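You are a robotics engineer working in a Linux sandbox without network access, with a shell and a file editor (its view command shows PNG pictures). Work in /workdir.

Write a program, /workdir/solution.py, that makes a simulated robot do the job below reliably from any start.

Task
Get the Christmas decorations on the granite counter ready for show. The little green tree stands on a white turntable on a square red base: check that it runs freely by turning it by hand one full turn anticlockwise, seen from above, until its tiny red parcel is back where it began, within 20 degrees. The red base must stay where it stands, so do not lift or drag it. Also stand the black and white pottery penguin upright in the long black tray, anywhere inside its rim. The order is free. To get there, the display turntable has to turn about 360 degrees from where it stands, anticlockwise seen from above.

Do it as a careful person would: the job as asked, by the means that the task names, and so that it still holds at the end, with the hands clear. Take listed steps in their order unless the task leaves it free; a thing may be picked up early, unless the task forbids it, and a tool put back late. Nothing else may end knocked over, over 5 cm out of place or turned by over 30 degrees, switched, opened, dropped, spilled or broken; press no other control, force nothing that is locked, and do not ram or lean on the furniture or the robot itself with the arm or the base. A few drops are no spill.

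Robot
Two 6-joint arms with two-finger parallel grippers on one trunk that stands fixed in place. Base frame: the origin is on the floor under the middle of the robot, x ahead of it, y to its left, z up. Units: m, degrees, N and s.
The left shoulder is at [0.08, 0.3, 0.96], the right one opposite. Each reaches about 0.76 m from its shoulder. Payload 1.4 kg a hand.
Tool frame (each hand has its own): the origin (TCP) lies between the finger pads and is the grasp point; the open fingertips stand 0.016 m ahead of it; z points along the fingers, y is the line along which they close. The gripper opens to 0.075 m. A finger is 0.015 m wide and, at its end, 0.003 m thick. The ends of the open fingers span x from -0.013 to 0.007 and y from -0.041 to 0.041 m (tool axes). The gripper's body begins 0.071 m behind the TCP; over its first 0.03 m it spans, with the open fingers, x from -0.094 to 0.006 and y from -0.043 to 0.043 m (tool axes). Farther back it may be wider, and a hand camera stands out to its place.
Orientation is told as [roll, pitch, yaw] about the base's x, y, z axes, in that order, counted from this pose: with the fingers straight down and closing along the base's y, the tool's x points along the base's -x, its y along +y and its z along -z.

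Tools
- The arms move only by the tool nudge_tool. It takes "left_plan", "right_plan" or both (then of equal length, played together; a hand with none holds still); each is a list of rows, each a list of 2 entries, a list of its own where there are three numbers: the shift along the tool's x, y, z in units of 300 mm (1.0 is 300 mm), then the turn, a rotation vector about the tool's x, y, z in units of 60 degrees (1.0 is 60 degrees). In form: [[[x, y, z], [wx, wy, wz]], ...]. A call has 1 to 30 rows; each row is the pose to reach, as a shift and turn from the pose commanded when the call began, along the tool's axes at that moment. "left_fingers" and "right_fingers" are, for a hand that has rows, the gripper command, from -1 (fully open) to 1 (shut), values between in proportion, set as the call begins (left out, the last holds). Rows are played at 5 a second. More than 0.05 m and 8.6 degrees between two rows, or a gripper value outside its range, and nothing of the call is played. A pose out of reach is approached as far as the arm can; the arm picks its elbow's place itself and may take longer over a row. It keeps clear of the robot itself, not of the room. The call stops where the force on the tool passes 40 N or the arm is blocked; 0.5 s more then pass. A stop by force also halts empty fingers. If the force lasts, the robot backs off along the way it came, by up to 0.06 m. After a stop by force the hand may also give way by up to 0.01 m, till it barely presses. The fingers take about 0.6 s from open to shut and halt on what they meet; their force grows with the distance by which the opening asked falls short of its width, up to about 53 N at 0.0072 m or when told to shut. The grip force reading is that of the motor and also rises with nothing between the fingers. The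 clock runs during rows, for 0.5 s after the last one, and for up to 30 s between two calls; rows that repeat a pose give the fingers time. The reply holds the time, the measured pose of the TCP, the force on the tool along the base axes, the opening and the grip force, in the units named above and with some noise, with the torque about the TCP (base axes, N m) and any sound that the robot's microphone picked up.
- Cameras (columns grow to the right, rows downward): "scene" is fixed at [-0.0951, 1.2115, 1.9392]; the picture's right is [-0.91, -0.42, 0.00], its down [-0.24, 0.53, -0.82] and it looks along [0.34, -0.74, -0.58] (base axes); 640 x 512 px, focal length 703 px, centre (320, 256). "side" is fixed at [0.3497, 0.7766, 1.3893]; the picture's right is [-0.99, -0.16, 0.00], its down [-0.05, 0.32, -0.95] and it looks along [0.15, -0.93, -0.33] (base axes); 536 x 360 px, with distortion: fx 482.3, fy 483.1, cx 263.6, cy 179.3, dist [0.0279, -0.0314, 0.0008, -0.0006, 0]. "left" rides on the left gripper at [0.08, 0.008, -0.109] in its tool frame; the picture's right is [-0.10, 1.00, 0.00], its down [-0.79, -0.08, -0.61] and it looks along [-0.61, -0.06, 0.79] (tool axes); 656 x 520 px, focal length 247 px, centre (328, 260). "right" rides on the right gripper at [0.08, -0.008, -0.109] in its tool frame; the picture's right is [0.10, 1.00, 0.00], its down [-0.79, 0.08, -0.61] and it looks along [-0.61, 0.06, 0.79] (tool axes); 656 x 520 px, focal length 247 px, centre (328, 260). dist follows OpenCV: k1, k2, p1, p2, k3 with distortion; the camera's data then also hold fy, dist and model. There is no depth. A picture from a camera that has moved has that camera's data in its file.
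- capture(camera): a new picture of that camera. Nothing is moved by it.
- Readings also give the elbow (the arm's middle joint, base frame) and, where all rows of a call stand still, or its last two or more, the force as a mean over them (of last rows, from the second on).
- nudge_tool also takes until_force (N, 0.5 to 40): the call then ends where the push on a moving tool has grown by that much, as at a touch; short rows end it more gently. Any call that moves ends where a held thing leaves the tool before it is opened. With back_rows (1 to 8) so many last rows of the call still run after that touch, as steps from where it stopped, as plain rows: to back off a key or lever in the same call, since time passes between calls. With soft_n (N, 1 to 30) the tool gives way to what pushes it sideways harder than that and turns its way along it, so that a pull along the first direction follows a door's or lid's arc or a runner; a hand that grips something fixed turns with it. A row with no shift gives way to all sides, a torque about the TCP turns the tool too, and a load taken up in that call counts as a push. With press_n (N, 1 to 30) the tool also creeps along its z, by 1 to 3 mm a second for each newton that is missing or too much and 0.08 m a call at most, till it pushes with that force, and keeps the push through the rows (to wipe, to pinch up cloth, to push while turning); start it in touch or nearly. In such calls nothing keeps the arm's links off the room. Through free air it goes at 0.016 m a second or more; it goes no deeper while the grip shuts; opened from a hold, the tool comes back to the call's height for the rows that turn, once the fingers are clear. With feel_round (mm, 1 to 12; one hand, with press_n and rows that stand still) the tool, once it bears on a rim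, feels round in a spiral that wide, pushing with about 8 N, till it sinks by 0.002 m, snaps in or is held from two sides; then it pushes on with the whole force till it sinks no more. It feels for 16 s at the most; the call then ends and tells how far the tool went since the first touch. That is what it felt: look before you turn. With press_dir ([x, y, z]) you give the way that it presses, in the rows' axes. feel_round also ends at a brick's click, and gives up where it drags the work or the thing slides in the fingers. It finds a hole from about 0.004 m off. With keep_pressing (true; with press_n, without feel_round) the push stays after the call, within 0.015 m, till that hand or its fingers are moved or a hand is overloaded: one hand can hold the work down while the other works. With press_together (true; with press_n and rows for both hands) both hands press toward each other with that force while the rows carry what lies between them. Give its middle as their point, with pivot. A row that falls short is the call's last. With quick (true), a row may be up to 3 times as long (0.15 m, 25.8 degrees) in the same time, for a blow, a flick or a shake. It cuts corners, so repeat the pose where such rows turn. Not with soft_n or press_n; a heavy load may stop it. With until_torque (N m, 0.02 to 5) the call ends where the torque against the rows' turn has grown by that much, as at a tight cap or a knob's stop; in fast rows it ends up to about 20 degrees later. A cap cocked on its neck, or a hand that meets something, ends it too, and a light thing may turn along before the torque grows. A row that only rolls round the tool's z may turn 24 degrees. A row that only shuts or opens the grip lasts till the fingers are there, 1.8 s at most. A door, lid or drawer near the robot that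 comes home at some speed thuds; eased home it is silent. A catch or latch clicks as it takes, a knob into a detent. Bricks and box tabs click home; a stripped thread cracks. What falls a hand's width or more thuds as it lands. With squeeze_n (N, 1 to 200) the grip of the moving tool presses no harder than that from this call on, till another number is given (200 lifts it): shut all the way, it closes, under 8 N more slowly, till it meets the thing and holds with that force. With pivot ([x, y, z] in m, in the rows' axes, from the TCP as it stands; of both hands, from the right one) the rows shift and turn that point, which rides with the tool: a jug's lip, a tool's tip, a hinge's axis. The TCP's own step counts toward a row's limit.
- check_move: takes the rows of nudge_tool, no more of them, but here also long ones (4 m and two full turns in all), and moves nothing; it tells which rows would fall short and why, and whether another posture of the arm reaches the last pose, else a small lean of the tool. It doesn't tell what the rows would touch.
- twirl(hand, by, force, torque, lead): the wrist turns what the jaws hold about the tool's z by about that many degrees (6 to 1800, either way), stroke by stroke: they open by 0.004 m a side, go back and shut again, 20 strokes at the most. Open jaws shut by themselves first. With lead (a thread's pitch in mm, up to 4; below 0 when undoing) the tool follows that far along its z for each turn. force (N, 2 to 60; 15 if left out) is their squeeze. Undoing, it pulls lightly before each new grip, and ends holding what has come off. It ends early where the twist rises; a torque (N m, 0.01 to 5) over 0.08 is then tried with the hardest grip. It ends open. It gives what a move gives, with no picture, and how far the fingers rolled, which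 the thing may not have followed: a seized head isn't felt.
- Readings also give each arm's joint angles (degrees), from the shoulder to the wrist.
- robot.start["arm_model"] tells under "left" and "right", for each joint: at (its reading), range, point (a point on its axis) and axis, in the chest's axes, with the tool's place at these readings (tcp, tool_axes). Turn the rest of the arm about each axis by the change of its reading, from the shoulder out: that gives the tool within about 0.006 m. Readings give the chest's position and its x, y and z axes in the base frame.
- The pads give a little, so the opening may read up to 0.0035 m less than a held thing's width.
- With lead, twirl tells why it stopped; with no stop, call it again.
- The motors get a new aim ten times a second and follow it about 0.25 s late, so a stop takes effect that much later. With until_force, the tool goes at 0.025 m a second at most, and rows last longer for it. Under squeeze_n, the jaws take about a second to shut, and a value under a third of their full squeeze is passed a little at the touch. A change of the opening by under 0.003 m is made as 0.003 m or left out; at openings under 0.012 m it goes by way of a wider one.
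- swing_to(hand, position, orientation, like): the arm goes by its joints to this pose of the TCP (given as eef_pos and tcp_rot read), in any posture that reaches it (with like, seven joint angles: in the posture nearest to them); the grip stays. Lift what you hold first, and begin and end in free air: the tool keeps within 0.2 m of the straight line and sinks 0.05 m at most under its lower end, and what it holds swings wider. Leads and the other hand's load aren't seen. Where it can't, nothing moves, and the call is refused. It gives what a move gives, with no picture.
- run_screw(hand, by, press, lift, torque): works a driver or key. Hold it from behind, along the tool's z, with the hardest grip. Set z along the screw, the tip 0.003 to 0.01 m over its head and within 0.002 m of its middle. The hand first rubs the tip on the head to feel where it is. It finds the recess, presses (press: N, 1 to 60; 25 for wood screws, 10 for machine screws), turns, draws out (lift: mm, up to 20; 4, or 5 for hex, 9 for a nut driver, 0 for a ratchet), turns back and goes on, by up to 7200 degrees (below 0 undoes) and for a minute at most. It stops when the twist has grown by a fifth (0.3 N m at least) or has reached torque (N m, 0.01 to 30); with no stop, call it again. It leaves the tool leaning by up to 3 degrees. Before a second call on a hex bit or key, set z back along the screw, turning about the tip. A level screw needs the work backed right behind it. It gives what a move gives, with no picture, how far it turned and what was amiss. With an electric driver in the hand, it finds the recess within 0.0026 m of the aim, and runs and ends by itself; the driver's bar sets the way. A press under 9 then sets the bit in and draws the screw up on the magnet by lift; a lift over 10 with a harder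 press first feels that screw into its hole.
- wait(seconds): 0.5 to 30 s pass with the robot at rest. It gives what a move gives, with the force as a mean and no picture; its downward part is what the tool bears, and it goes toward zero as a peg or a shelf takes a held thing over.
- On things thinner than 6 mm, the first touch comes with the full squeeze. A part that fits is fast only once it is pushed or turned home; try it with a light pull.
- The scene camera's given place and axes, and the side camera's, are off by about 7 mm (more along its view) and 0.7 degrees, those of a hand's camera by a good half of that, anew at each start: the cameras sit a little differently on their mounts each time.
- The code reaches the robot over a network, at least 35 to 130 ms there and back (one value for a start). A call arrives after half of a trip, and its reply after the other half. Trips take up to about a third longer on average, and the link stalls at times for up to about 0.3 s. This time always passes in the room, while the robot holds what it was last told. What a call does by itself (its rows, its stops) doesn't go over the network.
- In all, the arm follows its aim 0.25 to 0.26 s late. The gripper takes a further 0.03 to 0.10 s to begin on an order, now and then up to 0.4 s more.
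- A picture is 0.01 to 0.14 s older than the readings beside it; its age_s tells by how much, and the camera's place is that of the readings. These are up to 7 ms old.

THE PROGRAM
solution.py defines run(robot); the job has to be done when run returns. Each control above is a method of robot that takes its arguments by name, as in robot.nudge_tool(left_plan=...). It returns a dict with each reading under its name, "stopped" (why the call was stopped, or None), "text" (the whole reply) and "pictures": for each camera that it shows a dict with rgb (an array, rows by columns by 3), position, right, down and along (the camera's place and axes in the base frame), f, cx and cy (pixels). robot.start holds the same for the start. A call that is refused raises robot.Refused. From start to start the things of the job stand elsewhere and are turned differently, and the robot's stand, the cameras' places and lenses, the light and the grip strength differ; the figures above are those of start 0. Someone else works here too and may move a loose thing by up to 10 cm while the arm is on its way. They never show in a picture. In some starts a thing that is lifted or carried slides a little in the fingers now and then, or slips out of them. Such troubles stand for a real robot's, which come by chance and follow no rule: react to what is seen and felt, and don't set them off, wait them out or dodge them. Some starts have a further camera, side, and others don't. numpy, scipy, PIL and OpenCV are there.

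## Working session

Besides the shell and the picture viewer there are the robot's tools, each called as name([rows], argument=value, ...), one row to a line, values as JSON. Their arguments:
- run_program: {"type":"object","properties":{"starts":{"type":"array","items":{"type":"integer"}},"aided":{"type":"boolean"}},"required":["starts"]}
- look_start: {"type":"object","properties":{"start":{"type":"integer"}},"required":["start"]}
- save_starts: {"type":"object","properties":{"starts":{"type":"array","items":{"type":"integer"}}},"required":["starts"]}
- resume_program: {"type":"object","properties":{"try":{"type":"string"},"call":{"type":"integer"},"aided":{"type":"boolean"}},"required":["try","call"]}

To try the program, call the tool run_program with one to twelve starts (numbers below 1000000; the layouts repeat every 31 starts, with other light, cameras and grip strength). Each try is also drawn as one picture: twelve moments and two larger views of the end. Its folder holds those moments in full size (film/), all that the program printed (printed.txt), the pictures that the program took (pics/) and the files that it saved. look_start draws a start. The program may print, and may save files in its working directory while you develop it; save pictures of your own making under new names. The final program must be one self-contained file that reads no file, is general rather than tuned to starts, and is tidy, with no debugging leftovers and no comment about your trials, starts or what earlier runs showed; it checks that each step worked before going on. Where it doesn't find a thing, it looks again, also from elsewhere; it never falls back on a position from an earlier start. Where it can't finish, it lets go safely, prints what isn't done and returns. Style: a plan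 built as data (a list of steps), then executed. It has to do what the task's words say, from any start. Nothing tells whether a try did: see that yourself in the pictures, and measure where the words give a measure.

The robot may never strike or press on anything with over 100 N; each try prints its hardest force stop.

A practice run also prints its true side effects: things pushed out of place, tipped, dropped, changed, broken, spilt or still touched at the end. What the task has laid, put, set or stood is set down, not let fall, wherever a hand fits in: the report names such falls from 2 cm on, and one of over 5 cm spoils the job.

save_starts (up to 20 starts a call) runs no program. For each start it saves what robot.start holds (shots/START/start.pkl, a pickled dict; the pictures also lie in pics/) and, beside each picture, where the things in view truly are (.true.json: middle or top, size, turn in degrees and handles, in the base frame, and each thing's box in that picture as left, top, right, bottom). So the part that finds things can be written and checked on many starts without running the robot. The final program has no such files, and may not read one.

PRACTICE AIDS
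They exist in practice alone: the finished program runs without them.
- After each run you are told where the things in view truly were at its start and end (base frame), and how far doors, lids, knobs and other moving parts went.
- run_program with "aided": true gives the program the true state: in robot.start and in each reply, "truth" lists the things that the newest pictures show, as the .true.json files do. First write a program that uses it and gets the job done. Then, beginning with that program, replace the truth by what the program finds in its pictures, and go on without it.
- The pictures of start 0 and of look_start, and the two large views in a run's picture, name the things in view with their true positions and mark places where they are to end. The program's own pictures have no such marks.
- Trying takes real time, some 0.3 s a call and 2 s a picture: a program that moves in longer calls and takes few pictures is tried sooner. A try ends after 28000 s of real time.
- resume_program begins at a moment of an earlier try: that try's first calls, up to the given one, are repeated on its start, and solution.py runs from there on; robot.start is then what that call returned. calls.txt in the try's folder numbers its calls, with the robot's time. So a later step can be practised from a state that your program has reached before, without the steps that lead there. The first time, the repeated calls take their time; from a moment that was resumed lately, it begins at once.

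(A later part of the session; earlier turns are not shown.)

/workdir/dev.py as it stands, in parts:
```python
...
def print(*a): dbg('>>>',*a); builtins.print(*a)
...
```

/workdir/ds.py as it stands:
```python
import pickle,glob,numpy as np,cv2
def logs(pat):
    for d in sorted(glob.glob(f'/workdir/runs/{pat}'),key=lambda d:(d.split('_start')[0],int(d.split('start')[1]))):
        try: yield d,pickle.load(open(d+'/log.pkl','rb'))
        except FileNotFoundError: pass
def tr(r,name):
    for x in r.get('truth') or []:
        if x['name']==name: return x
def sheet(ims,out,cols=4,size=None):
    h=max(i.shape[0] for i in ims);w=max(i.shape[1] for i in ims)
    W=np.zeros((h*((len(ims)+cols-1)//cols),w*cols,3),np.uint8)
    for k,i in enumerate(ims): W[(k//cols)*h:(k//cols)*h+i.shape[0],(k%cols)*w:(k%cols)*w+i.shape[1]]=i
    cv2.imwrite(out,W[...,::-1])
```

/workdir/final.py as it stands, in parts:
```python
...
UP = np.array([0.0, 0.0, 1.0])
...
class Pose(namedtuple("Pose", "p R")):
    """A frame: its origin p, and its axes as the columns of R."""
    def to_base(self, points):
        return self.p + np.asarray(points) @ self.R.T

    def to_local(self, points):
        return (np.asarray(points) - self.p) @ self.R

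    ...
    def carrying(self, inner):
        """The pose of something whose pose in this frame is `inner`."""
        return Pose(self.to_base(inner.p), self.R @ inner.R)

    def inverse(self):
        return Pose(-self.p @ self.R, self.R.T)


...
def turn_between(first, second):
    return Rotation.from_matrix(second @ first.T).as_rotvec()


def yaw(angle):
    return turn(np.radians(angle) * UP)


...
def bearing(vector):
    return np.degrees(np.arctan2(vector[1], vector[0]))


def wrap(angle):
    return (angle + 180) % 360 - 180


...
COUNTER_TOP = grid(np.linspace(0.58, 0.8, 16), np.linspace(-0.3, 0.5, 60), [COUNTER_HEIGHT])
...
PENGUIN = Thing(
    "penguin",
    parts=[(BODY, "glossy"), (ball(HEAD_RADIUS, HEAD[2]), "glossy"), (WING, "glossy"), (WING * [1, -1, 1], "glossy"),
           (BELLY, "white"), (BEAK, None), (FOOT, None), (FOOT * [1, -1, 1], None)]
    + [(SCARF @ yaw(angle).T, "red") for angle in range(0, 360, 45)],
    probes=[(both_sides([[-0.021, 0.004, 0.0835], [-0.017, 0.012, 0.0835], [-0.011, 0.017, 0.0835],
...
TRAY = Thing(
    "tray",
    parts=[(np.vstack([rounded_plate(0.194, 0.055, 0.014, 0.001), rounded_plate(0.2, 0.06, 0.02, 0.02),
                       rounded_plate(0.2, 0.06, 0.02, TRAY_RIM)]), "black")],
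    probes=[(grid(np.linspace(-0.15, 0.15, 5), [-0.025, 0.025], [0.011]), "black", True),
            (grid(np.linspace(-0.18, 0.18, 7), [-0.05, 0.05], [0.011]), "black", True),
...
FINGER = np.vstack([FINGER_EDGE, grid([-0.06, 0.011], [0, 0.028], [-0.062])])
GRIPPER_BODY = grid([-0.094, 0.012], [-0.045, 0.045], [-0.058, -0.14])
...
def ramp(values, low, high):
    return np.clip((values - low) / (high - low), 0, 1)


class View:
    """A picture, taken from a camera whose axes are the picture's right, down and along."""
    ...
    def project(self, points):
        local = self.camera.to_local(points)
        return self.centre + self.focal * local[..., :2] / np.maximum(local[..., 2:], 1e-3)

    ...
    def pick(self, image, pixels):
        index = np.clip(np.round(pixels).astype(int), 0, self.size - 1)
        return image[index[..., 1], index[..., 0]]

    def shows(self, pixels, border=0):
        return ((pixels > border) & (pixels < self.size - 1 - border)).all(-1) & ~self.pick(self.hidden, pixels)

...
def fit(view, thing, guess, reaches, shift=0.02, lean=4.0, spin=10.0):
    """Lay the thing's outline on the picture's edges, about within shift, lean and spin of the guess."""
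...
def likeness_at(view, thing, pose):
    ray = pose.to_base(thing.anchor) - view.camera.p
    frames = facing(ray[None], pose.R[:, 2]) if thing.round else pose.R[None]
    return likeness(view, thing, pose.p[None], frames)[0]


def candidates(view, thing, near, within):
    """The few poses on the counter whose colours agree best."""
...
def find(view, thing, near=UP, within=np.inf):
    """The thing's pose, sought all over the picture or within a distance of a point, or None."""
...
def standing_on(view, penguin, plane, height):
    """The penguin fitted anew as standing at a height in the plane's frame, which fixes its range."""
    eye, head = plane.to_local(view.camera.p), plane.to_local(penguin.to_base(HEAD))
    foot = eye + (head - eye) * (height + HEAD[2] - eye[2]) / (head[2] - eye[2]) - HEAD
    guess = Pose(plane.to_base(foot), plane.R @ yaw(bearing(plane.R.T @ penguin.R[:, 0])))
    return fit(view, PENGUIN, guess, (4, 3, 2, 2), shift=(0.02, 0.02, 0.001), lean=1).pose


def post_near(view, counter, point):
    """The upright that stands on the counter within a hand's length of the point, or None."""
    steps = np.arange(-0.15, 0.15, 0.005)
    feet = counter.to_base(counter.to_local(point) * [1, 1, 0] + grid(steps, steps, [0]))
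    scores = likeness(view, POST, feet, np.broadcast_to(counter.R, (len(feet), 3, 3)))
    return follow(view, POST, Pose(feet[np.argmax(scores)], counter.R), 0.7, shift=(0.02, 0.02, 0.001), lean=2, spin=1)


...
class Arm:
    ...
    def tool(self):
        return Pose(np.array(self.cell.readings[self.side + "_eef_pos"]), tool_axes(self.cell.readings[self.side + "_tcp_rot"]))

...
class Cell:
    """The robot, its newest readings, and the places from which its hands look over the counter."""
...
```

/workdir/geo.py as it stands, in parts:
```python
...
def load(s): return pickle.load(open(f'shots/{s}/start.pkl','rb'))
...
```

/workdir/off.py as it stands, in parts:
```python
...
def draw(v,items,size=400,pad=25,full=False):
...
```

View /workdir/pics/z.png

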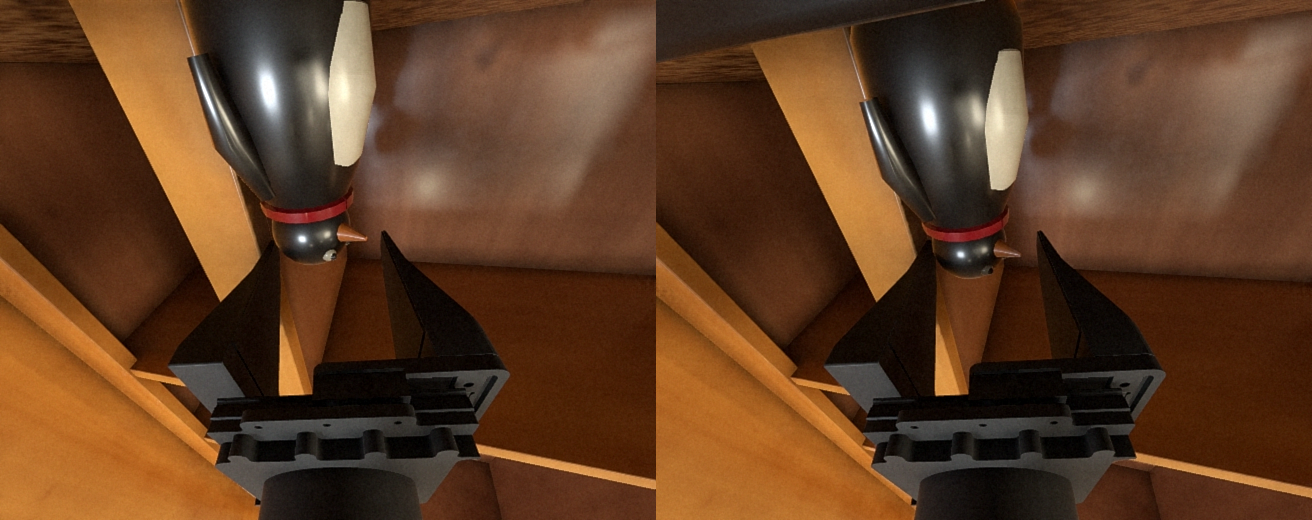

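```bash
cd /workdir && cat > c2.py <<'E'
import pickle, numpy as np, json, cv2
exec(open('final.py').read())
np.set_printoptions(precision=4,suppress=True,linewidth=200)
class R: pass
r=R(); r.start=pickle.load(open('runs/013_start26/start.pkl','rb'))
cell=Cell(r)
L=pickle.load(open('runs/013_start26/log.pkl','rb'))
ims=[]
for step,side,rd,n in L:
    if step!='approach': continue
    arm=getattr(cell,side); cell.readings=rd
    pic=rd['pictures'][side]; tool=arm.tool; finger=FINGER+[0,arm.opening/2,0]
    v=View(pic,tool.carrying(arm.mount),[tool.to_base(s) for s in (finger,finger*[1,-1,1],GRIPPER_BODY)])
    p=find(v,PENGUIN)
    true=Pose(np.array([0.738,-0.011,0.934]),yaw(-157+90-180))
    T=true.carrying(p.inverse().carrying(tool))
    c=Pose(p.p,p.R@yaw(-bearing(p.R[:,0])))
    post=post_near(v,c,p.p)
    print(n,step,'read',tool.p,'true tcp',T.p,'dip',np.degrees(np.arcsin(-T.R[2,2])).round(1),'az',bearing(T.R[:,2]).round(1),'lens',T.to_base(arm.mount.p),'post',post and c.to_local(post.p))
    ims.append(cv2.resize(np.asarray(pic['rgb'])[::-1,::-1,2::-1],None,fx=.8,fy=.8))
cv2.imwrite('pics/z.png',np.vstack([np.hstack(ims[0::2]),np.hstack(ims[1::2])]))
E
python c2.py; ls runs/013_start26/film
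```

```text
7 approach read [ 0.6384 -0.0444  1.1154] true tcp [ 0.6365 -0.0395  1.0971] dip 25.4 az 15.7 lens [ 0.5153 -0.0825  1.0655] post [-0.0041 -0.0542 -0.0008]
9 approach read [ 0.6881 -0.0208  1.1084] true tcp [ 0.6942 -0.014   1.0893] dip 6.4 az 9.0 lens [ 0.5862 -0.0416  1.0177] post None
19 approach read [ 0.6132 -0.0398  1.1197] true tcp [ 0.6098 -0.0345  1.0993] dip 23.4 az 10.6 lens [ 0.4862 -0.0655  1.0629] post [-0.004  -0.0551 -0.0004]
21 approach read [ 0.6967 -0.0161  1.102 ] true tcp [ 0.7024 -0.016   1.0832] dip 10.4 az 11.5 lens [ 0.5906 -0.047   1.0192] post None
33 approach read [0.6102 0.0278 1.0702] true tcp [0.5952 0.0319 1.0846] dip 18.2 az -13.9 lens [0.472  0.0697 1.0405] post [-0.008  -0.0572 -0.0008]
35 approach read [0.702  0.0074 1.0531] true tcp [0.6879 0.007  1.0622] dip 11.0 az -12.6 lens [0.5706 0.0413 1.0023] post [-0.0029 -0.0582 -0.001 ]
00_0s.png
01_15s.png
02_33s.png
03_41s.png
04_48s.png
05_71s.png
06_77s.png
07_91s.png
08_103s.png
09_117s.png
10_136s.png
11_137s.png
```

View /workdir/pics/z.png

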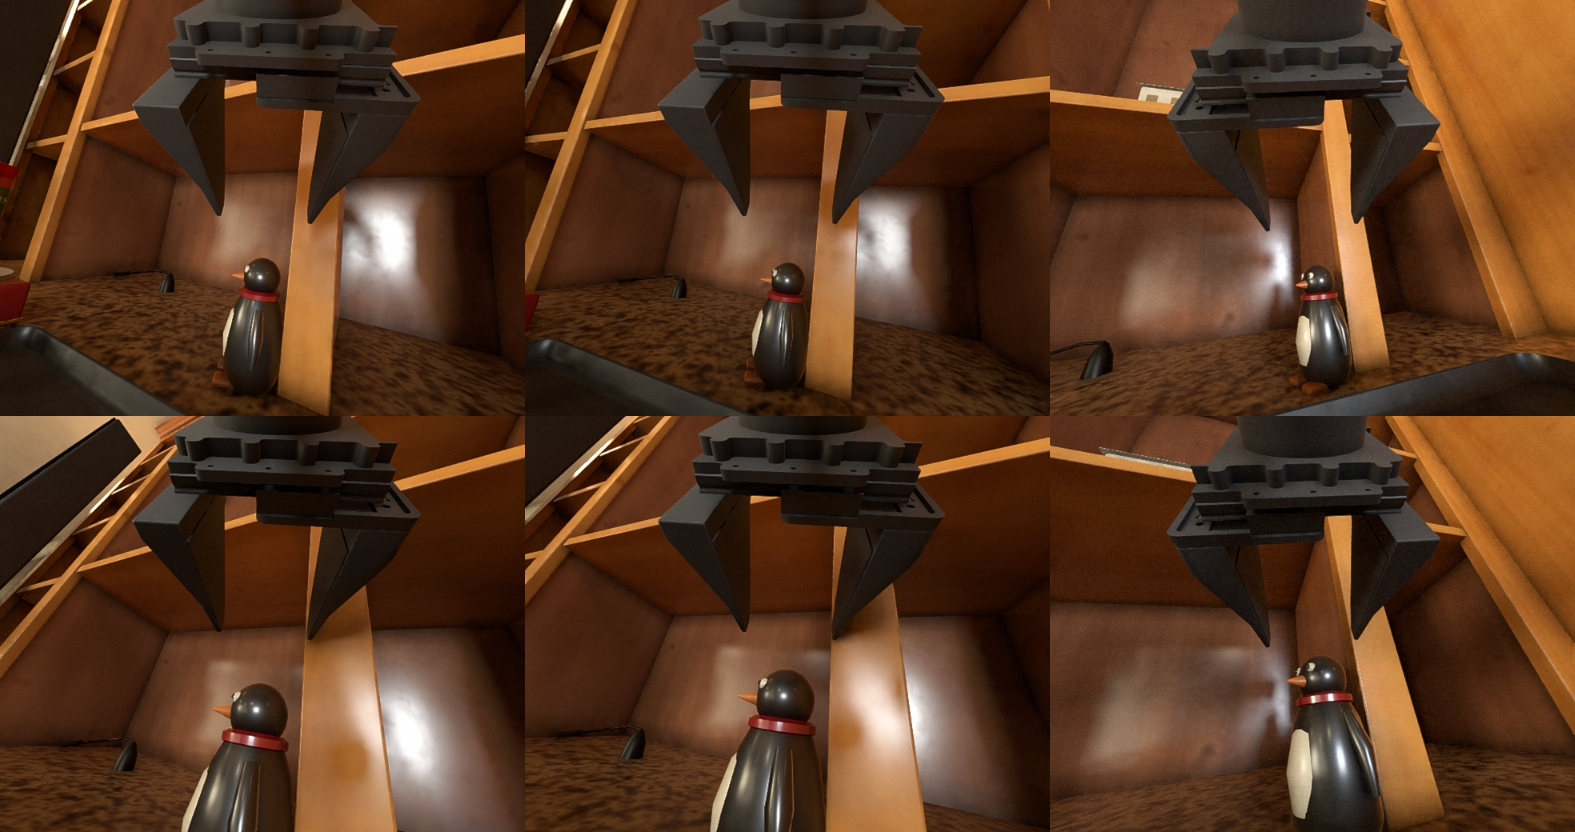

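```bash
cd /workdir && cp -r src src_v5 && cat > c3.py <<'E'
import pickle, numpy as np, glob, sys, os
exec(open('final.py').read())
np.set_printoptions(precision=1,suppress=True,linewidth=200)
class R: pass
rows=[]; V=[]
for d in sorted(glob.glob('runs/0[01]*')):
    if int(d[5:8])<9 or not os.path.exists(d+'/log.pkl') or not os.path.exists(d+'/start.pkl'): continue
    r=R(); r.start=pickle.load(open(d+'/start.pkl','rb'))
    if 'arm_model' not in r.start or r.start['t']>1: continue
    cell=Cell(r)
    for step,side,rd,n in pickle.load(open(d+'/log.pkl','rb')):
        if not step.startswith('survey'): continue
        T={t['name']:t for t in rd.get('truth') or []}
        if 'pottery penguin' not in T or 'long black tray' not in T or T['pottery penguin'].get('tilt',0)>5: continue
        arm=getattr(cell,side); cell.readings=rd
        pic=rd['pictures'][side]; tool=arm.tool; finger=FINGER+[0,arm.opening/2,0]
        V.append((d,n,pic,tuple(tool.carrying(arm.mount)),[tool.to_base(s) for s in (finger,finger*[1,-1,1],GRIPPER_BODY)],T['pottery penguin'],T['long black tray']))
pickle.dump(V,open('sviews.pkl','wb')); print(len(V))
E
python c3.py
cat > c4.py <<'E'
import pickle, numpy as np
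exec(open('final.py').read())
np.set_printoptions(precision=1,suppress=True,linewidth=200)
out=[]
for d,n,pic,cam,front,TP,TT in pickle.load(open('sviews.pkl','rb')):
    v=View(pic,Pose(*cam),front); p=find(v,PENGUIN); t=find(v,TRAY)
    if p is None or t is None: print(d,n,'none',p is None,t is None); continue
    c=Pose(t.p,t.R@yaw(-bearing(t.R[:,0])))
    s=standing_on(v,p,c,0)
    true=(np.array(TP['centre'])-TT['centre'])*[1,1,0]
    a=wrap(2*(bearing(t.R[:,0])-TT['yaw']))/2
    true=yaw(a)@true
    print(d[5:],n,'range %.2f'%np.linalg.norm(p.p-v.camera.p),'yawerr %.1f'%a,'raw',1000*(c.to_local(p.p)-true),'standing',1000*(c.to_local(s.p)-true),'tilt diff',np.degrees(turn_between(c.R,p.R@yaw(-bearing(p.R[:,0]))))[:2])
    out.append((d,n,tuple(p),tuple(t)))
pickle.dump(out,open('sposes.pkl','wb'))
E
python c4.py
```

```text
114
009_start1 58 range 0.51 yawerr -3.8 raw [ 23.1   8.6 -14.1] standing [ 4.8 -2.  -2.2] tilt diff [0.3 3.4]
009_start1 60 range 0.47 yawerr -2.9 raw [12.6  2.4 -6.8] standing [ 4.   0.4 -1. ] tilt diff [-0.2  0.6]
009_start10 63 range 0.54 yawerr 1.7 raw [ 3.  -1.7 -0.1] standing [ 1.  -1.6  0.2] tilt diff [-1.8 -1. ]
009_start10 65 range 0.50 yawerr 1.3 raw [ 2.6 -2.3 -9.2] standing [-8.1 -5.2 -0.8] tilt diff [-0.4  4.6]
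009_start2 63 range 0.52 yawerr -1.6 raw [ 3.9  1.5 -0.8] standing [ 3.3  1.6 -0.3] tilt diff [-0.7  0.3]
009_start2 65 range 0.49 yawerr -1.6 raw [ 9.3  3.  -1.8] standing [ 4.2  1.4 -0.4] tilt diff [-0.3 -0.8]
009_start2 75 range 0.57 yawerr -1.7 raw [3.  1.8 2.3] standing [ 7.5  3.2 -0.2] tilt diff [ 0.6 -1.4]
009_start2 77 range 0.57 yawerr -1.8 raw [18.9  6.4 -2.2] standing [ 7.4  2.4 -0. ] tilt diff [ 0.8 -1.6]
009_start2 86 range 0.57 yawerr -1.7 raw [5.1 2.6 1.3] standing [ 7.8  3.4 -0.2] tilt diff [ 0.3 -1.1]
009_start2 88 range 0.55 yawerr -1.8 raw [8.9 2.3 0.4] standing [ 8.2  2.1 -0.1] tilt diff [-0.2 -1. ]
009_start2 97 range 0.58 yawerr -1.8 raw [15.1  5.9 -0.9] standing [7.8 3.3 0. ] tilt diff [ 0.9 -1.8]
009_start2 99 range 0.55 yawerr -2.0 raw [10.8  3.2  0.2] standing [ 9.1  2.7 -0. ] tilt diff [ 0.1 -1.2]
009_start2 108 range 0.58 yawerr -2.0 raw [15.1  6.3 -0.7] standing [ 8.9  4.  -0. ] tilt diff [ 0.9 -1.8]
009_start2 110 range 0.55 yawerr -1.9 raw [12.7  4.  -0.7] standing [ 8.4  2.7 -0. ] tilt diff [ 0.2 -0.8]
009_start2 119 range 0.57 yawerr -1.9 raw [6.5 3.5 0.5] standing [ 7.4  3.5 -0.1] tilt diff [ 0.3 -0.2]
009_start2 121 range 0.56 yawerr -1.9 raw [13.9  4.1 -0.4] standing [8.8 2.7 0. ] tilt diff [ 0.3 -1.2]
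009_start25 62 range 0.56 yawerr 0.3 raw [ 7.4 -1.9 -4.8] standing [-0.5 -2.3 -0.6] tilt diff [-1.2  1.7]
009_start25 64 range 0.50 yawerr 0.3 raw [-0.2 -1.5 -0.8] standing [ 0.2 -2.7 -0.5] tilt diff [-0.8 -0.5]
009_start26 57 range 0.59 yawerr -2.5 raw [14.3  8.  -2.7] standing [ 7.7  4.2 -0.1] tilt diff [0.4 1.8]
009_start26 59 range 0.50 yawerr -9.0 raw [20.4 13.2 -4.2] standing [ 5.3  6.  -0.4] tilt diff [ 3.8 -1.3]
009_start26 67 range 0.65 yawerr -2.6 raw [21.5 10.4 -0.6] standing [16.7  8.4  0.2] tilt diff [ 0.  -0.2]
009_start26 71 range 0.57 yawerr -3.4 raw [ 12.3  -1.8 -14.3] standing [-9.4  0.4 -0.6] tilt diff [0.9 3.6]
009_start26 79 range 0.64 yawerr -2.3 raw [6.2 4.7 1.8] standing [13.4  7.1  0.5] tilt diff [-0.2  0.9]
009_start26 83 range 0.56 yawerr -3.6 raw [  9.6  -1.3 -13.2] standing [-9.5  0.9 -0.6] tilt diff [1.  3.9]
009_start26 91 range 0.65 yawerr -1.7 raw [17.6  8.7 -0.8] standing [11.8  5.6  0.4] tilt diff [0.1 0.2]
009_start26 95 range 0.55 yawerr -3.4 raw [  5.7  -0.4 -10.5] standing [-8.7  0.4 -0.7] tilt diff [1.3 3.2]
009_start26 103 range 0.65 yawerr -2.2 raw [17.9  9.7 -0.5] standing [11.4  6.7  0.6] tilt diff [-0.   0.1]
009_start26 107 range 0.57 yawerr -3.5 raw [ 11.   -1.7 -14.5] standing [-9.2  0.4 -0.7] tilt diff [1.3 4.4]
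009_start26 115 range 0.63 yawerr -2.2 raw [3.2 3.2 2.4] standing [11.2  6.3  0.6] tilt diff [-0.4  0.8]
009_start26 119 range 0.56 yawerr -3.5 raw [  5.   -0.7 -11.5] standing [-9.8  0.8 -0.6] tilt diff [1.2 4.2]
009_start7 50 range 0.55 yawerr -1.1 raw [14.1  0.6 -4.3] standing [ 4.3  0.7 -0.7] tilt diff [-1.5 -0.1]
009_start7 52 range 0.51 yawerr -0.9 raw [17.3  2.8 -5.4] standing [ 6.2  1.  -1. ] tilt diff [-0.4 -0.5]
009_start7 60 range 0.59 yawerr -1.0 raw [15.   4.4 -3.9] standing [ 4.4  2.2 -0.2] tilt diff [-1.3 -0.7]
009_start7 62 range 0.53 yawerr -1.1 raw [ 6.8  2.7 -0.6] standing [ 5.8  2.8 -0.4] tilt diff [-0.3 -0.8]
011_start1 3 range 0.51 yawerr -2.5 raw [12.8  5.8 -4.5] standing [ 4.9  3.1 -1. ] tilt diff [-0.9  0.3]
011_start1 5 range 0.47 yawerr -2.9 raw [11.5  2.3 -5.3] standing [ 4.6  1.2 -1. ] tilt diff [-0.4 -0.3]
011_start16 3 range 0.58 yawerr 0.1 raw [ 7.4 10.  -2.1] standing [ 2.2  7.2 -0.4] tilt diff [-0.4 -1.2]
011_start16 7 range 0.47 yawerr 0.1 raw [-4.5  0.7 -1. ] standing [-1.4  0.6 -0.2] tilt diff [-0.6  3.4]
011_start2 3 range 0.54 yawerr -1.5 raw [21.7  8.9 -5.7] standing [ 4.1  2.3 -0.5] tilt diff [ 0.1 -1.5]
011_start2 5 range 0.50 yawerr -1.6 raw [10.3  4.2 -2.4] standing [ 4.5  2.1 -0.6] tilt diff [-0.  -0.4]
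011_start2 13 range 0.55 yawerr -1.6 raw [ 7.5  3.6 -0.4] standing [ 5.5  2.9 -0.3] tilt diff [-0.  -1.5]
011_start2 15 range 0.52 yawerr -1.6 raw [ 7.7  3.3 -0.4] standing [ 6.   2.8 -0.2] tilt diff [-0.2 -1.2]
011_start7 3 range 0.55 yawerr -0.6 raw [18.2  0.8 -4.9] standing [ 4.8  0.7 -0.7] tilt diff [-1.5 -0.8]
011_start7 5 range 0.50 yawerr -0.9 raw [12.7  1.1 -3.7] standing [ 5.4  0.7 -0.7] tilt diff [-1.1 -0.4]
011_start7 16 range 0.55 yawerr -0.6 raw [13.6  0.9 -4. ] standing [ 5.1  0.6 -0.9] tilt diff [-0.8 -0.4]
011_start7 18 range 0.50 yawerr -0.9 raw [13.9  1.4 -4.2] standing [ 5.4  0.6 -0.8] tilt diff [-0.7 -0.8]
011_start7 29 range 0.55 yawerr -0.5 raw [22.2  1.3 -6.4] standing [ 5.2  0.5 -0.8] tilt diff [-1.3 -0.5]
011_start7 31 range 0.50 yawerr -0.9 raw [11.8  0.7 -2.8] standing [ 5.8  0.5 -0.7] tilt diff [-0.9 -1. ]
012_start10 3 range 0.54 yawerr 1.8 raw [ 1.8 -2.5  0.1] standing [ 1.3 -1.5  0.2] tilt diff [-2.  -0.3]
012_start10 7 range 0.49 yawerr -0.5 raw [ 2.  -3.8 -2.2] standing [ 0.1 -3.3 -0.5] tilt diff [0.9 1.7]
012_start10 24 range 0.60 yawerr 1.7 raw [ 49.4  20.  -13.7] standing [ 4.1  0.9 -0.2] tilt diff [-0.5 -2.7]
012_start10 28 range 0.51 yawerr -0.6 raw [13.2 -6.3 -6.5] standing [ 1.9 -4.8 -0.5] tilt diff [1.2 2.5]
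012_start10 39 range 0.54 yawerr 1.7 raw [-2.7 -5.8  1.7] standing [ 2.4 -1.3  0.1] tilt diff [-2.5 -0.2]
012_start10 43 range 0.49 yawerr -0.8 raw [-8.7 -0.7  1.8] standing [ 2.4 -3.5 -0.4] tilt diff [1.1 2.1]
012_start13 3 range 0.61 yawerr 3.1 raw [10.5  5.9 -1.4] standing [ 3.7  2.1 -0.2] tilt diff [ 0.5 -1.8]
012_start13 7 range 0.48 yawerr 0.9 raw [12.9 -3.3 -3.4] standing [ 3.  -2.1 -1. ] tilt diff [-1.7 -1.9]
012_start16 3 range 0.58 yawerr 0.2 raw [ 5.1  7.7 -1.2] standing [ 2.5  6.9 -0.5] tilt diff [-0.5 -1.1]
012_start16 7 range 0.47 yawerr 0.2 raw [-2.6  0.3 -1.5] standing [-1.9  0.5 -0.1] tilt diff [-0.6  3. ]
012_start17 3 range 0.50 yawerr 0.5 raw [16.   4.8 -6. ] standing [ 4.3  1.1 -0.5] tilt diff [0.8 0.3]
012_start17 5 range 0.48 yawerr 0.2 raw [12.8  4.  -4.3] standing [ 4.5  1.3 -0.6] tilt diff [ 0.8 -0.2]
012_start21 3 range 0.54 yawerr 0.8 raw [-5.1 -0.2  0.5] standing [0.1 2.3 0.2] tilt diff [-2.2  2. ]
012_start21 5 range 0.50 yawerr 0.7 raw [ 2.1  1.4 -1.3] standing [ 1.3  1.8 -0.4] tilt diff [-1.2  0.1]
runs/012_start21 13 none True False
012_start21 15 range 0.61 yawerr 1.0 raw [14.8  2.  -5.4] standing [ 4.   2.1 -0.2] tilt diff [0.1 2. ]
runs/012_start21 19 none True False
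012_start21 21 range 0.59 yawerr 1.1 raw [ 0.6 -1.1 -0.3] standing [ 2.9  0.  -0.1] tilt diff [-0.4  1.8]
012_start22 3 range 0.52 yawerr -1.0 raw [13.5  6.4 -5.7] standing [ 5.5  3.3 -0.6] tilt diff [-1.4  2.5]
012_start22 5 range 0.49 yawerr -0.8 raw [12.7  4.5 -6.3] standing [ 5.1  2.6 -1.1] tilt diff [-0.5  0.8]
012_start24 3 range 0.54 yawerr -1.3 raw [11.2  2.5 -3.2] standing [ 4.1  1.9 -0.2] tilt diff [-0.8  1. ]
012_start24 5 range 0.51 yawerr -4.3 raw [ 9.9  5.5 -0.3] standing [6.1 5.  0. ] tilt diff [ 0.6 -1.2]
012_start25 3 range 0.57 yawerr 0.7 raw [22.4  0.7 -9.6] standing [-1.5 -2.9 -0.3] tilt diff [-0.9  1.8]
012_start25 5 range 0.51 yawerr 0.4 raw [ 6.6 -1.6 -3.9] standing [-0.3 -2.4 -0.4] tilt diff [-0.8  1.3]
012_start25 15 range 0.59 yawerr 0.6 raw [ 9.7  1.6 -6. ] standing [-3.  -1.  -0.1] tilt diff [-0.8  2.4]
012_start25 17 range 0.54 yawerr 0.5 raw [10.   1.5 -4.2] standing [-1.8 -1.1  0.1] tilt diff [-0.1  0.8]
012_start26 3 range 0.58 yawerr -2.6 raw [ 8.   5.2 -0.8] standing [8.4 4.8 0. ] tilt diff [-0.2  2. ]
012_start26 5 range 0.52 yawerr -2.7 raw [ 18.4   4.1 -14.3] standing [-0.7 -3.  -1.6] tilt diff [0.4 4.5]
012_start26 18 range 0.59 yawerr -2.6 raw [19.9 11.3 -2.4] standing [10.8  6.3 -0.1] tilt diff [0.8 1.1]
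012_start26 20 range 0.50 yawerr -5.4 raw [5.  8.4 3.1] standing [10.4  9.   0.3] tilt diff [ 1.4 -0.9]
012_start26 24 range 0.58 yawerr -2.8 raw [ 9.8  7.3 -0.5] standing [10.6  7.2 -0.1] tilt diff [0.2 1.4]
012_start26 26 range 0.50 yawerr -2.3 raw [-3.3  1.9 10.4] standing [20.1  8.1  0.5] tilt diff [ 0.3 -2.9]
012_start30 3 range 0.51 yawerr -1.9 raw [17.8  3.2 -6. ] standing [-0.2  0.5 -0.6] tilt diff [-0.3 -1.3]
012_start30 5 range 0.49 yawerr -1.7 raw [12.   1.6 -3.7] standing [ 1.5  0.5 -0.7] tilt diff [-0.5 -1.5]
012_start30 15 range 0.53 yawerr -1.9 raw [ 6.9  0.4 -1.2] standing [ 1.9  0.6 -0.2] tilt diff [-0.1 -0.7]
012_start30 17 range 0.53 yawerr -2.1 raw [14.1  0.2 -3.6] standing [ 2.1  0.7 -0.2] tilt diff [-0.2 -1.1]
012_start30 25 range 0.55 yawerr -1.9 raw [27.9 -0.2 -7. ] standing [ 2.3  1.  -0.3] tilt diff [-0.1 -2. ]
012_start30 27 range 0.52 yawerr -2.1 raw [ 4.4  0.2 -0.7] standing [ 2.4  0.3 -0.3] tilt diff [ 0.  -0.7]
012_start5 3 range 0.54 yawerr 0.8 raw [ 3.9  3.5 -2.8] standing [-2.   0.6 -0. ] tilt diff [-0.2  1.5]
012_start5 7 range 0.51 yawerr 1.5 raw [ 7.2 -1.5 -3.6] standing [ 1.7 -1.6 -0.4] tilt diff [1.6 1.6]
012_start5 17 range 0.61 yawerr 0.8 raw [18.7  7.5 -2.9] standing [5.8 1.2 0. ] tilt diff [ 0.8 -1.2]
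012_start5 21 range 0.57 yawerr 1.6 raw [26.3 -5.2 -6.6] standing [ 6.5 -2.8 -0.3] tilt diff [ 1.3 -0.6]
012_start5 47 range 0.59 yawerr -0.3 raw [14.3 -0.3  4.9] standing [27.6  6.4  0. ] tilt diff [ 0.7 -3.4]
012_start5 51 range 0.60 yawerr 1.6 raw [18.  -5.8 -1.1] standing [11.8 -5.6  0.1] tilt diff [ 1.1 -1.3]
012_start7 3 range 0.55 yawerr -0.5 raw [14.8  0.7 -4.4] standing [ 4.9  0.8 -0.8] tilt diff [-1.1 -0.2]
012_start7 5 range 0.50 yawerr -0.7 raw [11.2  1.3 -3.4] standing [ 6.3  1.2 -1. ] tilt diff [-1.1 -0.1]
013_start10 3 range 0.54 yawerr 1.6 raw [-1.2 -4.2  1.1] standing [ 1.  -1.5  0.1] tilt diff [-2.  -0.6]
013_start10 7 range 0.49 yawerr -0.6 raw [-0.3 -3.5 -1.4] standing [-0.  -3.4 -0.3] tilt diff [0.9 1.7]
013_start21 3 range 0.57 yawerr 0.7 raw [20.1  6.1 -7.8] standing [1.8 2.2 0. ] tilt diff [-0.5  2.9]
013_start21 5 range 0.50 yawerr 0.6 raw [ 6.3  3.2 -3.7] standing [ 1.   2.8 -0.5] tilt diff [-0.7  1.1]
013_start26 3 range 0.63 yawerr -3.2 raw [ 53.6  23.5 -10.2] standing [10.4  6.5 -0.1] tilt diff [ 0.4 -0.4]
013_start26 5 range 0.51 yawerr -6.8 raw [13.5 10.6 -0.6] standing [10.7  8.1 -0.3] tilt diff [ 2.7 -1.3]
013_start26 15 range 0.58 yawerr -3.0 raw [ 8.6  6.6 -0.7] standing [ 9.1  5.9 -0. ] tilt diff [0.1 1.8]
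013_start26 17 range 0.51 yawerr -2.8 raw [ 32.1  -4.  -11.9] standing [ -3.7 -14.2  -0.9] tilt diff [ 0.6 -1.6]
013_start26 27 range 0.62 yawerr -2.7 raw [40.4 19.2 -7.6] standing [ 9.3  5.4 -0.1] tilt diff [ 1.4 -0.1]
013_start26 31 range 0.53 yawerr -3.6 raw [ 15.4  -5.4 -13.8] standing [-5.6 -0.6 -0.3] tilt diff [1.1 2.4]
013_start30 3 range 0.51 yawerr -3.2 raw [  5.2 -11.9  -3.6] standing [ -1.2 -13.4  -0.3] tilt diff [0.7 1.2]
013_start30 5 range 0.48 yawerr -2.0 raw [15.7  2.3 -4.8] standing [ 1.2  1.5 -0.7] tilt diff [-0.6 -1.6]
013_start30 22 range 0.53 yawerr -3.9 raw [ 36.1   5.2 -22.1] standing [-10.5  -3.6  -1.1] tilt diff [0.1 1.7]
013_start30 24 range 0.52 yawerr -1.8 raw [15.4  2.  -4.7] standing [ 0.6  0.9 -0.3] tilt diff [-0.5 -1.6]
013_start30 33 range 0.50 yawerr 2.1 raw [-11.3  -3.3  -2.1] standing [-5.4 -3.5  0. ] tilt diff [-0.4  7.5]
013_start30 35 range 0.50 yawerr -2.3 raw [20.7 -1.9 -7.4] standing [ 3.7 -1.5 -1. ] tilt diff [-0.3 -0.3]
013_start5 3 range 0.54 yawerr 0.9 raw [ 3.6  4.2 -2.5] standing [-0.5  0.8 -0.4] tilt diff [0.6 1.1]
013_start5 7 range 0.51 yawerr 1.3 raw [11.9 -3.3 -5. ] standing [ 1.1 -1.2 -0.5] tilt diff [0.8 0.8]
013_start7 3 range 0.55 yawerr -0.6 raw [16.1  1.  -4.6] standing [ 4.9  0.6 -0.8] tilt diff [-0.7 -0.5]
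013_start7 5 range 0.50 yawerr -0.6 raw [11.2  1.4 -3.2] standing [ 5.9  1.2 -1. ] tilt diff [-1.1 -0.7]
```

```bash
cd /workdir && cat > c5.py <<'E'
from off import *
import pickle
want=[('013_start26',5),('013_start26',17),('012_start26',26),('009_start26',59),('013_start30',3),('012_start5',47),('012_start24',5),('013_start30',33),('009_start26',71)]
ims=[]
for d,n,pic,cam,front,TP,TT in pickle.load(open('sviews.pkl','rb')):
    if (d[5:],n) in want:
        v=View(pic,Pose(*cam),front); t=find(v,TRAY)
        im=draw(v,[(TRAY,t)],size=520); cv2.putText(im,f'{d[5:]} {n} q{fit(v,TRAY,t,(2,)).quality:.2f}',(5,20),0,.6,(255,255,255),1); ims.append(im)
cv2.imwrite('pics/z.png',np.vstack([np.hstack(ims[k:k+3])[110:410] for k in (0,3,6)])[...,::-1])
E
python c5.py
```

```text
(no output)
```

View /workdir/pics/z.png

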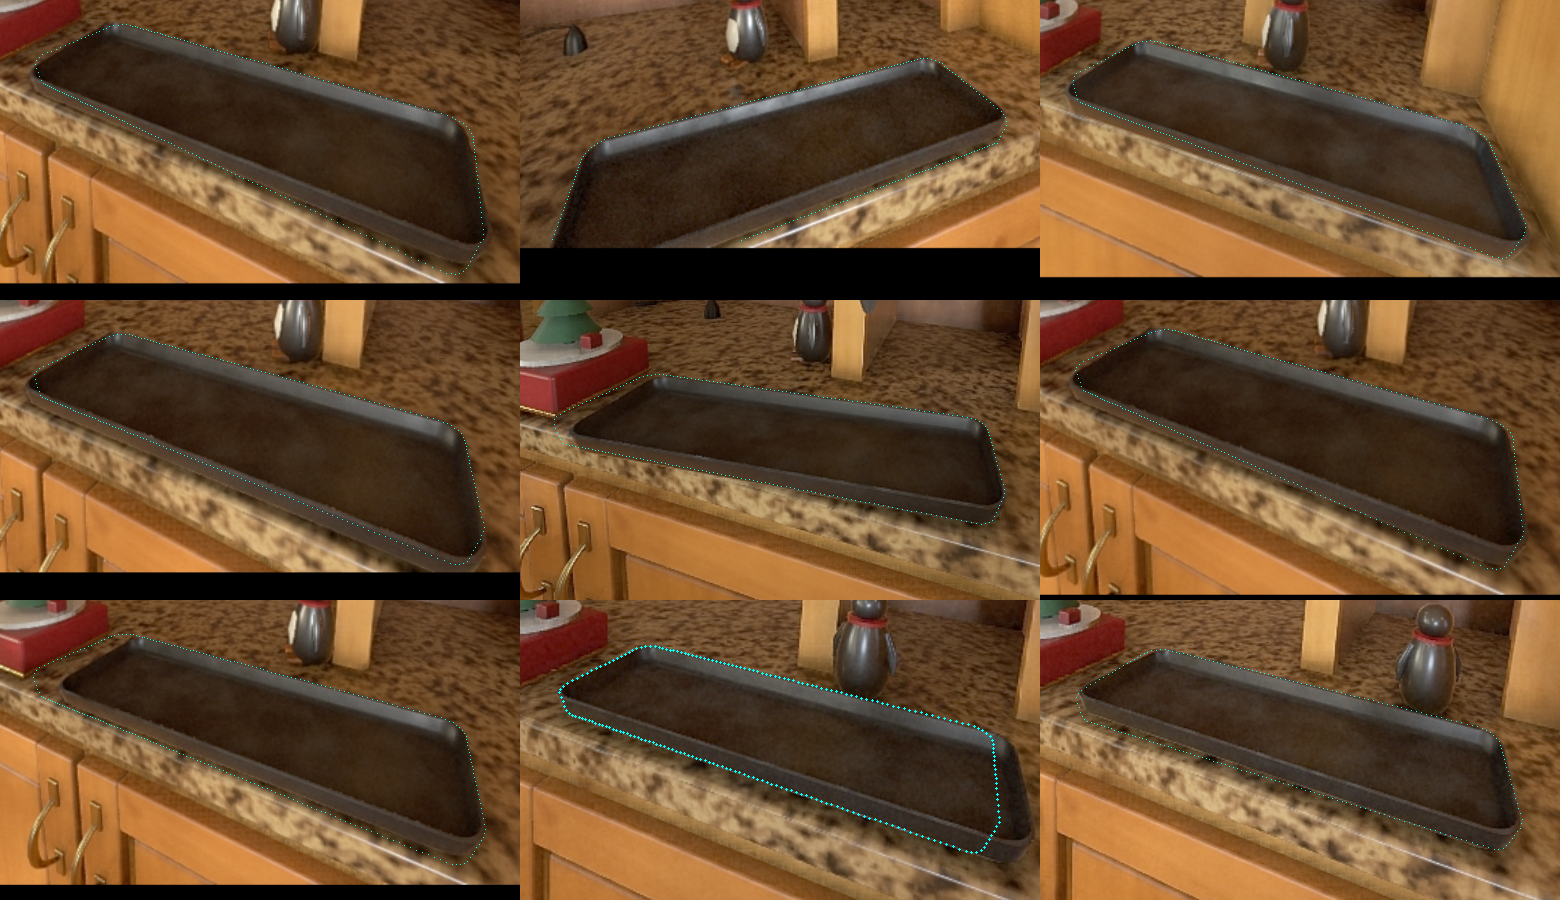

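```bash
cd /workdir && cat > c6.py <<'E'
import pickle, numpy as np, sys, time
exec(open('final.py').read())
np.set_printoptions(precision=1,suppress=True,linewidth=200)
V=pickle.load(open('sviews.pkl','rb')); P={(d,n):(Pose(*p),Pose(*t)) for d,n,p,t in pickle.load(open('sposes.pkl','rb'))}
def chans(v,kind):
    r,g,b=cv2.split(cv2.GaussianBlur(v.rgb,(0,0),0.7))
    granite=v.project(COUNTER_TOP); granite=granite[v.shows(granite)]
    t=r-b; warmth=t/max(np.percentile(v.pick(t,granite) if len(granite)>30 else t,60),10)
    return {'old':[40*ramp(warmth,.95,.35)],'w1':[40*ramp(warmth,1.2,.5)],'w2':[50*ramp(warmth,1.4,.3)],'w3':[40*ramp(warmth,1.0,.55)],
      'w4':[-30*np.log(np.maximum(warmth,.45))], 'w5':[80*ramp(warmth,2.5,.5)]}[kind]
def myfind(v,cands,reaches,scales):
    S=[fit(v,TRAY,Pose(v.camera.p+s*(c.p-v.camera.p),c.R),reaches,spin=15) for c in cands for s in scales]
    S=[s for s in S if s.quality>0.4 and likeness_at(v,TRAY,s.pose)>0.15]
    return max(S,key=lambda s:s.length*s.quality**2*likeness_at(v,TRAY,s.pose)) if S else None
variants=eval(sys.argv[1])
res={k:[] for k in variants}
for d,n,pic,cam,front,TP,TT in V:
    if (d,n) not in P or (d[5:]=='009_start2' and n>90): continue
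    v=View(pic,Pose(*cam),front); p,_=P[d,n]; cands=candidates(v,TRAY,UP,np.inf)
    for var in variants:
        kind,reaches,scales=var; v.contrasts['black']=chans(v,kind)
        s=myfind(v,cands,reaches,scales)
        if s is None: res[var].append([99,99,0]); continue
        t=s.pose; q=standing_on(v,p,Pose(t.p,t.R@yaw(-bearing(t.R[:,0]))),0)
        true=(np.array(TP['centre'])-TT['centre'])@yaw(TT['yaw']); got=t.to_local(q.p)
        res[var].append([1000*(abs(got[1])-abs(true[1])),1000*(abs(got[0])-abs(true[0])),s.quality])
for k,e in res.items():
    e=np.array(e); a=e[:,0]
    print(k,'median %.1f sd %.1f'%(np.median(a),a.std()),'low',np.sort(a)[:4],'high',np.sort(a)[-4:],'along max',np.abs(e[:,1]).max().round(),'q %.2f min %.2f'%(e[:,2].mean(),e[:,2].min()))
E
A='(10,7,5,3,2)'; B='(16,12,9,6,4,3,2)'
python c6.py "[('old',$A,(1,)),('old',$B,(1,)),('w1',$B,(1,)),('w2',$B,(1,))]" & python c6.py "[('w3',$B,(1,)),('w4',$B,(1,)),('w5',$B,(1,)),('old',$A,(.94,1,1.06))]"; wait
```

```text
('old', (10, 7, 5, 3, 2), (1,)) median 4.1 sd 5.8 low [-10.3  -9.8  -9.6  -9.4] high [13.3 16.5 20.  28. ] along max 14.0 q 0.88 min 0.64
('old', (16, 12, 9, 6, 4, 3, 2), (1,)) median 3.3 sd 5.7 low [-10.6  -9.7  -9.6  -9.3] high [11.8 12.8 13.1 16.3] along max 11.0 q 0.85 min 0.60
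('w1', (16, 12, 9, 6, 4, 3, 2), (1,)) median -7.0 sd 7.9 low [-28.  -27.5 -27.2 -26.7] high [3.3 4.  4.4 5. ] along max 25.0 q 0.79 min 0.64
('w2', (16, 12, 9, 6, 4, 3, 2), (1,)) median -2.6 sd 8.2 low [-27.1 -27.  -26.2 -21.8] high [5.9 6.3 6.3 7.4] along max 28.0 q 0.82 min 0.68
('w3', (16, 12, 9, 6, 4, 3, 2), (1,)) median -3.3 sd 6.9 low [-20.5 -20.4 -20.3 -19.8] high [ 5.9  7.3  7.7 12.6] along max 20.0 q 0.76 min 0.63
('w4', (16, 12, 9, 6, 4, 3, 2), (1,)) median -0.2 sd 4.8 low [-16.2 -13.2 -13.1 -12.2] high [5.3 5.5 7.5 9.2] along max 13.0 q 0.78 min 0.56
('w5', (16, 12, 9, 6, 4, 3, 2), (1,)) median -9.6 sd 8.7 low [-31.7 -29.9 -28.9 -28.6] high [1.8 2.3 2.5 3.5] along max 29.0 q 0.76 min 0.61
('old', (10, 7, 5, 3, 2), (0.94, 1, 1.06)) median 3.9 sd 5.8 low [-9.8 -9.7 -9.4 -9.1] high [13.2 16.5 19.9 28. ] along max 10.0 q 0.88 min 0.70
```

```bash
cd /workdir && sed -i "s/'w5':\[80\*ramp(warmth,2.5,.5)\]}/'w5':[80*ramp(warmth,2.5,.5)],'w6':[-30*np.log(np.clip(warmth,.35,1.2))],'w7':[-30*np.log(np.clip(warmth,.4,1.0))],'w8':[-30*np.log(np.maximum(warmth,.3))],'w9':[40*ramp(cv2.GaussianBlur(warmth,(0,0),1.2),.95,.4)],'w10':[40*ramp(warmth,.9,.5)],'w11':[40*ramp(cv2.dilate(warmth,np.ones((3,3))),1.1,.5)]}/" c6.py
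A='(10,7,5,3,2)'; B='(16,12,9,6,4,3,2)'; C='(14,10,7,5,3,2)'
python c6.py "[('w6',$B,(1,)),('w7',$B,(1,)),('w8',$B,(1,)),('old',$C,(1,))]" & python c6.py "[('w9',$B,(1,)),('w10',$B,(1,)),('w11',$B,(1,)),('w7',$A,(1,))]"; wait
```

```text
('w6', (16, 12, 9, 6, 4, 3, 2), (1,)) median 4.8 sd 5.8 low [-10.4 -10.4 -10.2 -10. ] high [16.5 17.3 22.5 22.7] along max 10.0 q 0.87 min 0.52
('w7', (16, 12, 9, 6, 4, 3, 2), (1,)) median 4.1 sd 5.6 low [-9.5 -9.4 -9.  -8.9] high [15.8 16.5 20.5 20.5] along max 10.0 q 0.84 min 0.53
('w8', (16, 12, 9, 6, 4, 3, 2), (1,)) median 5.1 sd 5.9 low [-10.7 -10.4 -10.2  -9.6] high [16.9 19.2 24.  25.5] along max 11.0 q 0.88 min 0.54
('old', (14, 10, 7, 5, 3, 2), (1,)) median 3.4 sd 6.2 low [-12.4 -11.2 -10.6 -10. ] high [11.8 13.2 16.3 28. ] along max 11.0 q 0.86 min 0.60
('w9', (16, 12, 9, 6, 4, 3, 2), (1,)) median 0.3 sd 6.4 low [-18.5 -18.4 -13.8 -13.4] high [ 8.1  8.7  9.8 11.5] along max 18.0 q 0.81 min 0.61
('w10', (16, 12, 9, 6, 4, 3, 2), (1,)) median -0.4 sd 7.1 low [-18.8 -14.8 -14.1 -14. ] high [10.7 12.1 12.3 21.5] along max 18.0 q 0.79 min 0.63
('w11', (16, 12, 9, 6, 4, 3, 2), (1,)) median 2.1 sd 7.7 low [-15.3 -15.2 -14.1 -14. ] high [10.2 18.7 18.9 31.7] along max 13.0 q 0.80 min 0.63
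('w7', (10, 7, 5, 3, 2), (1,)) median 4.1 sd 6.1 low [-10.4  -9.5  -9.   -8.7] high [16.8 20.6 21.  28.1] along max 10.0 q 0.84 min 0.64
```

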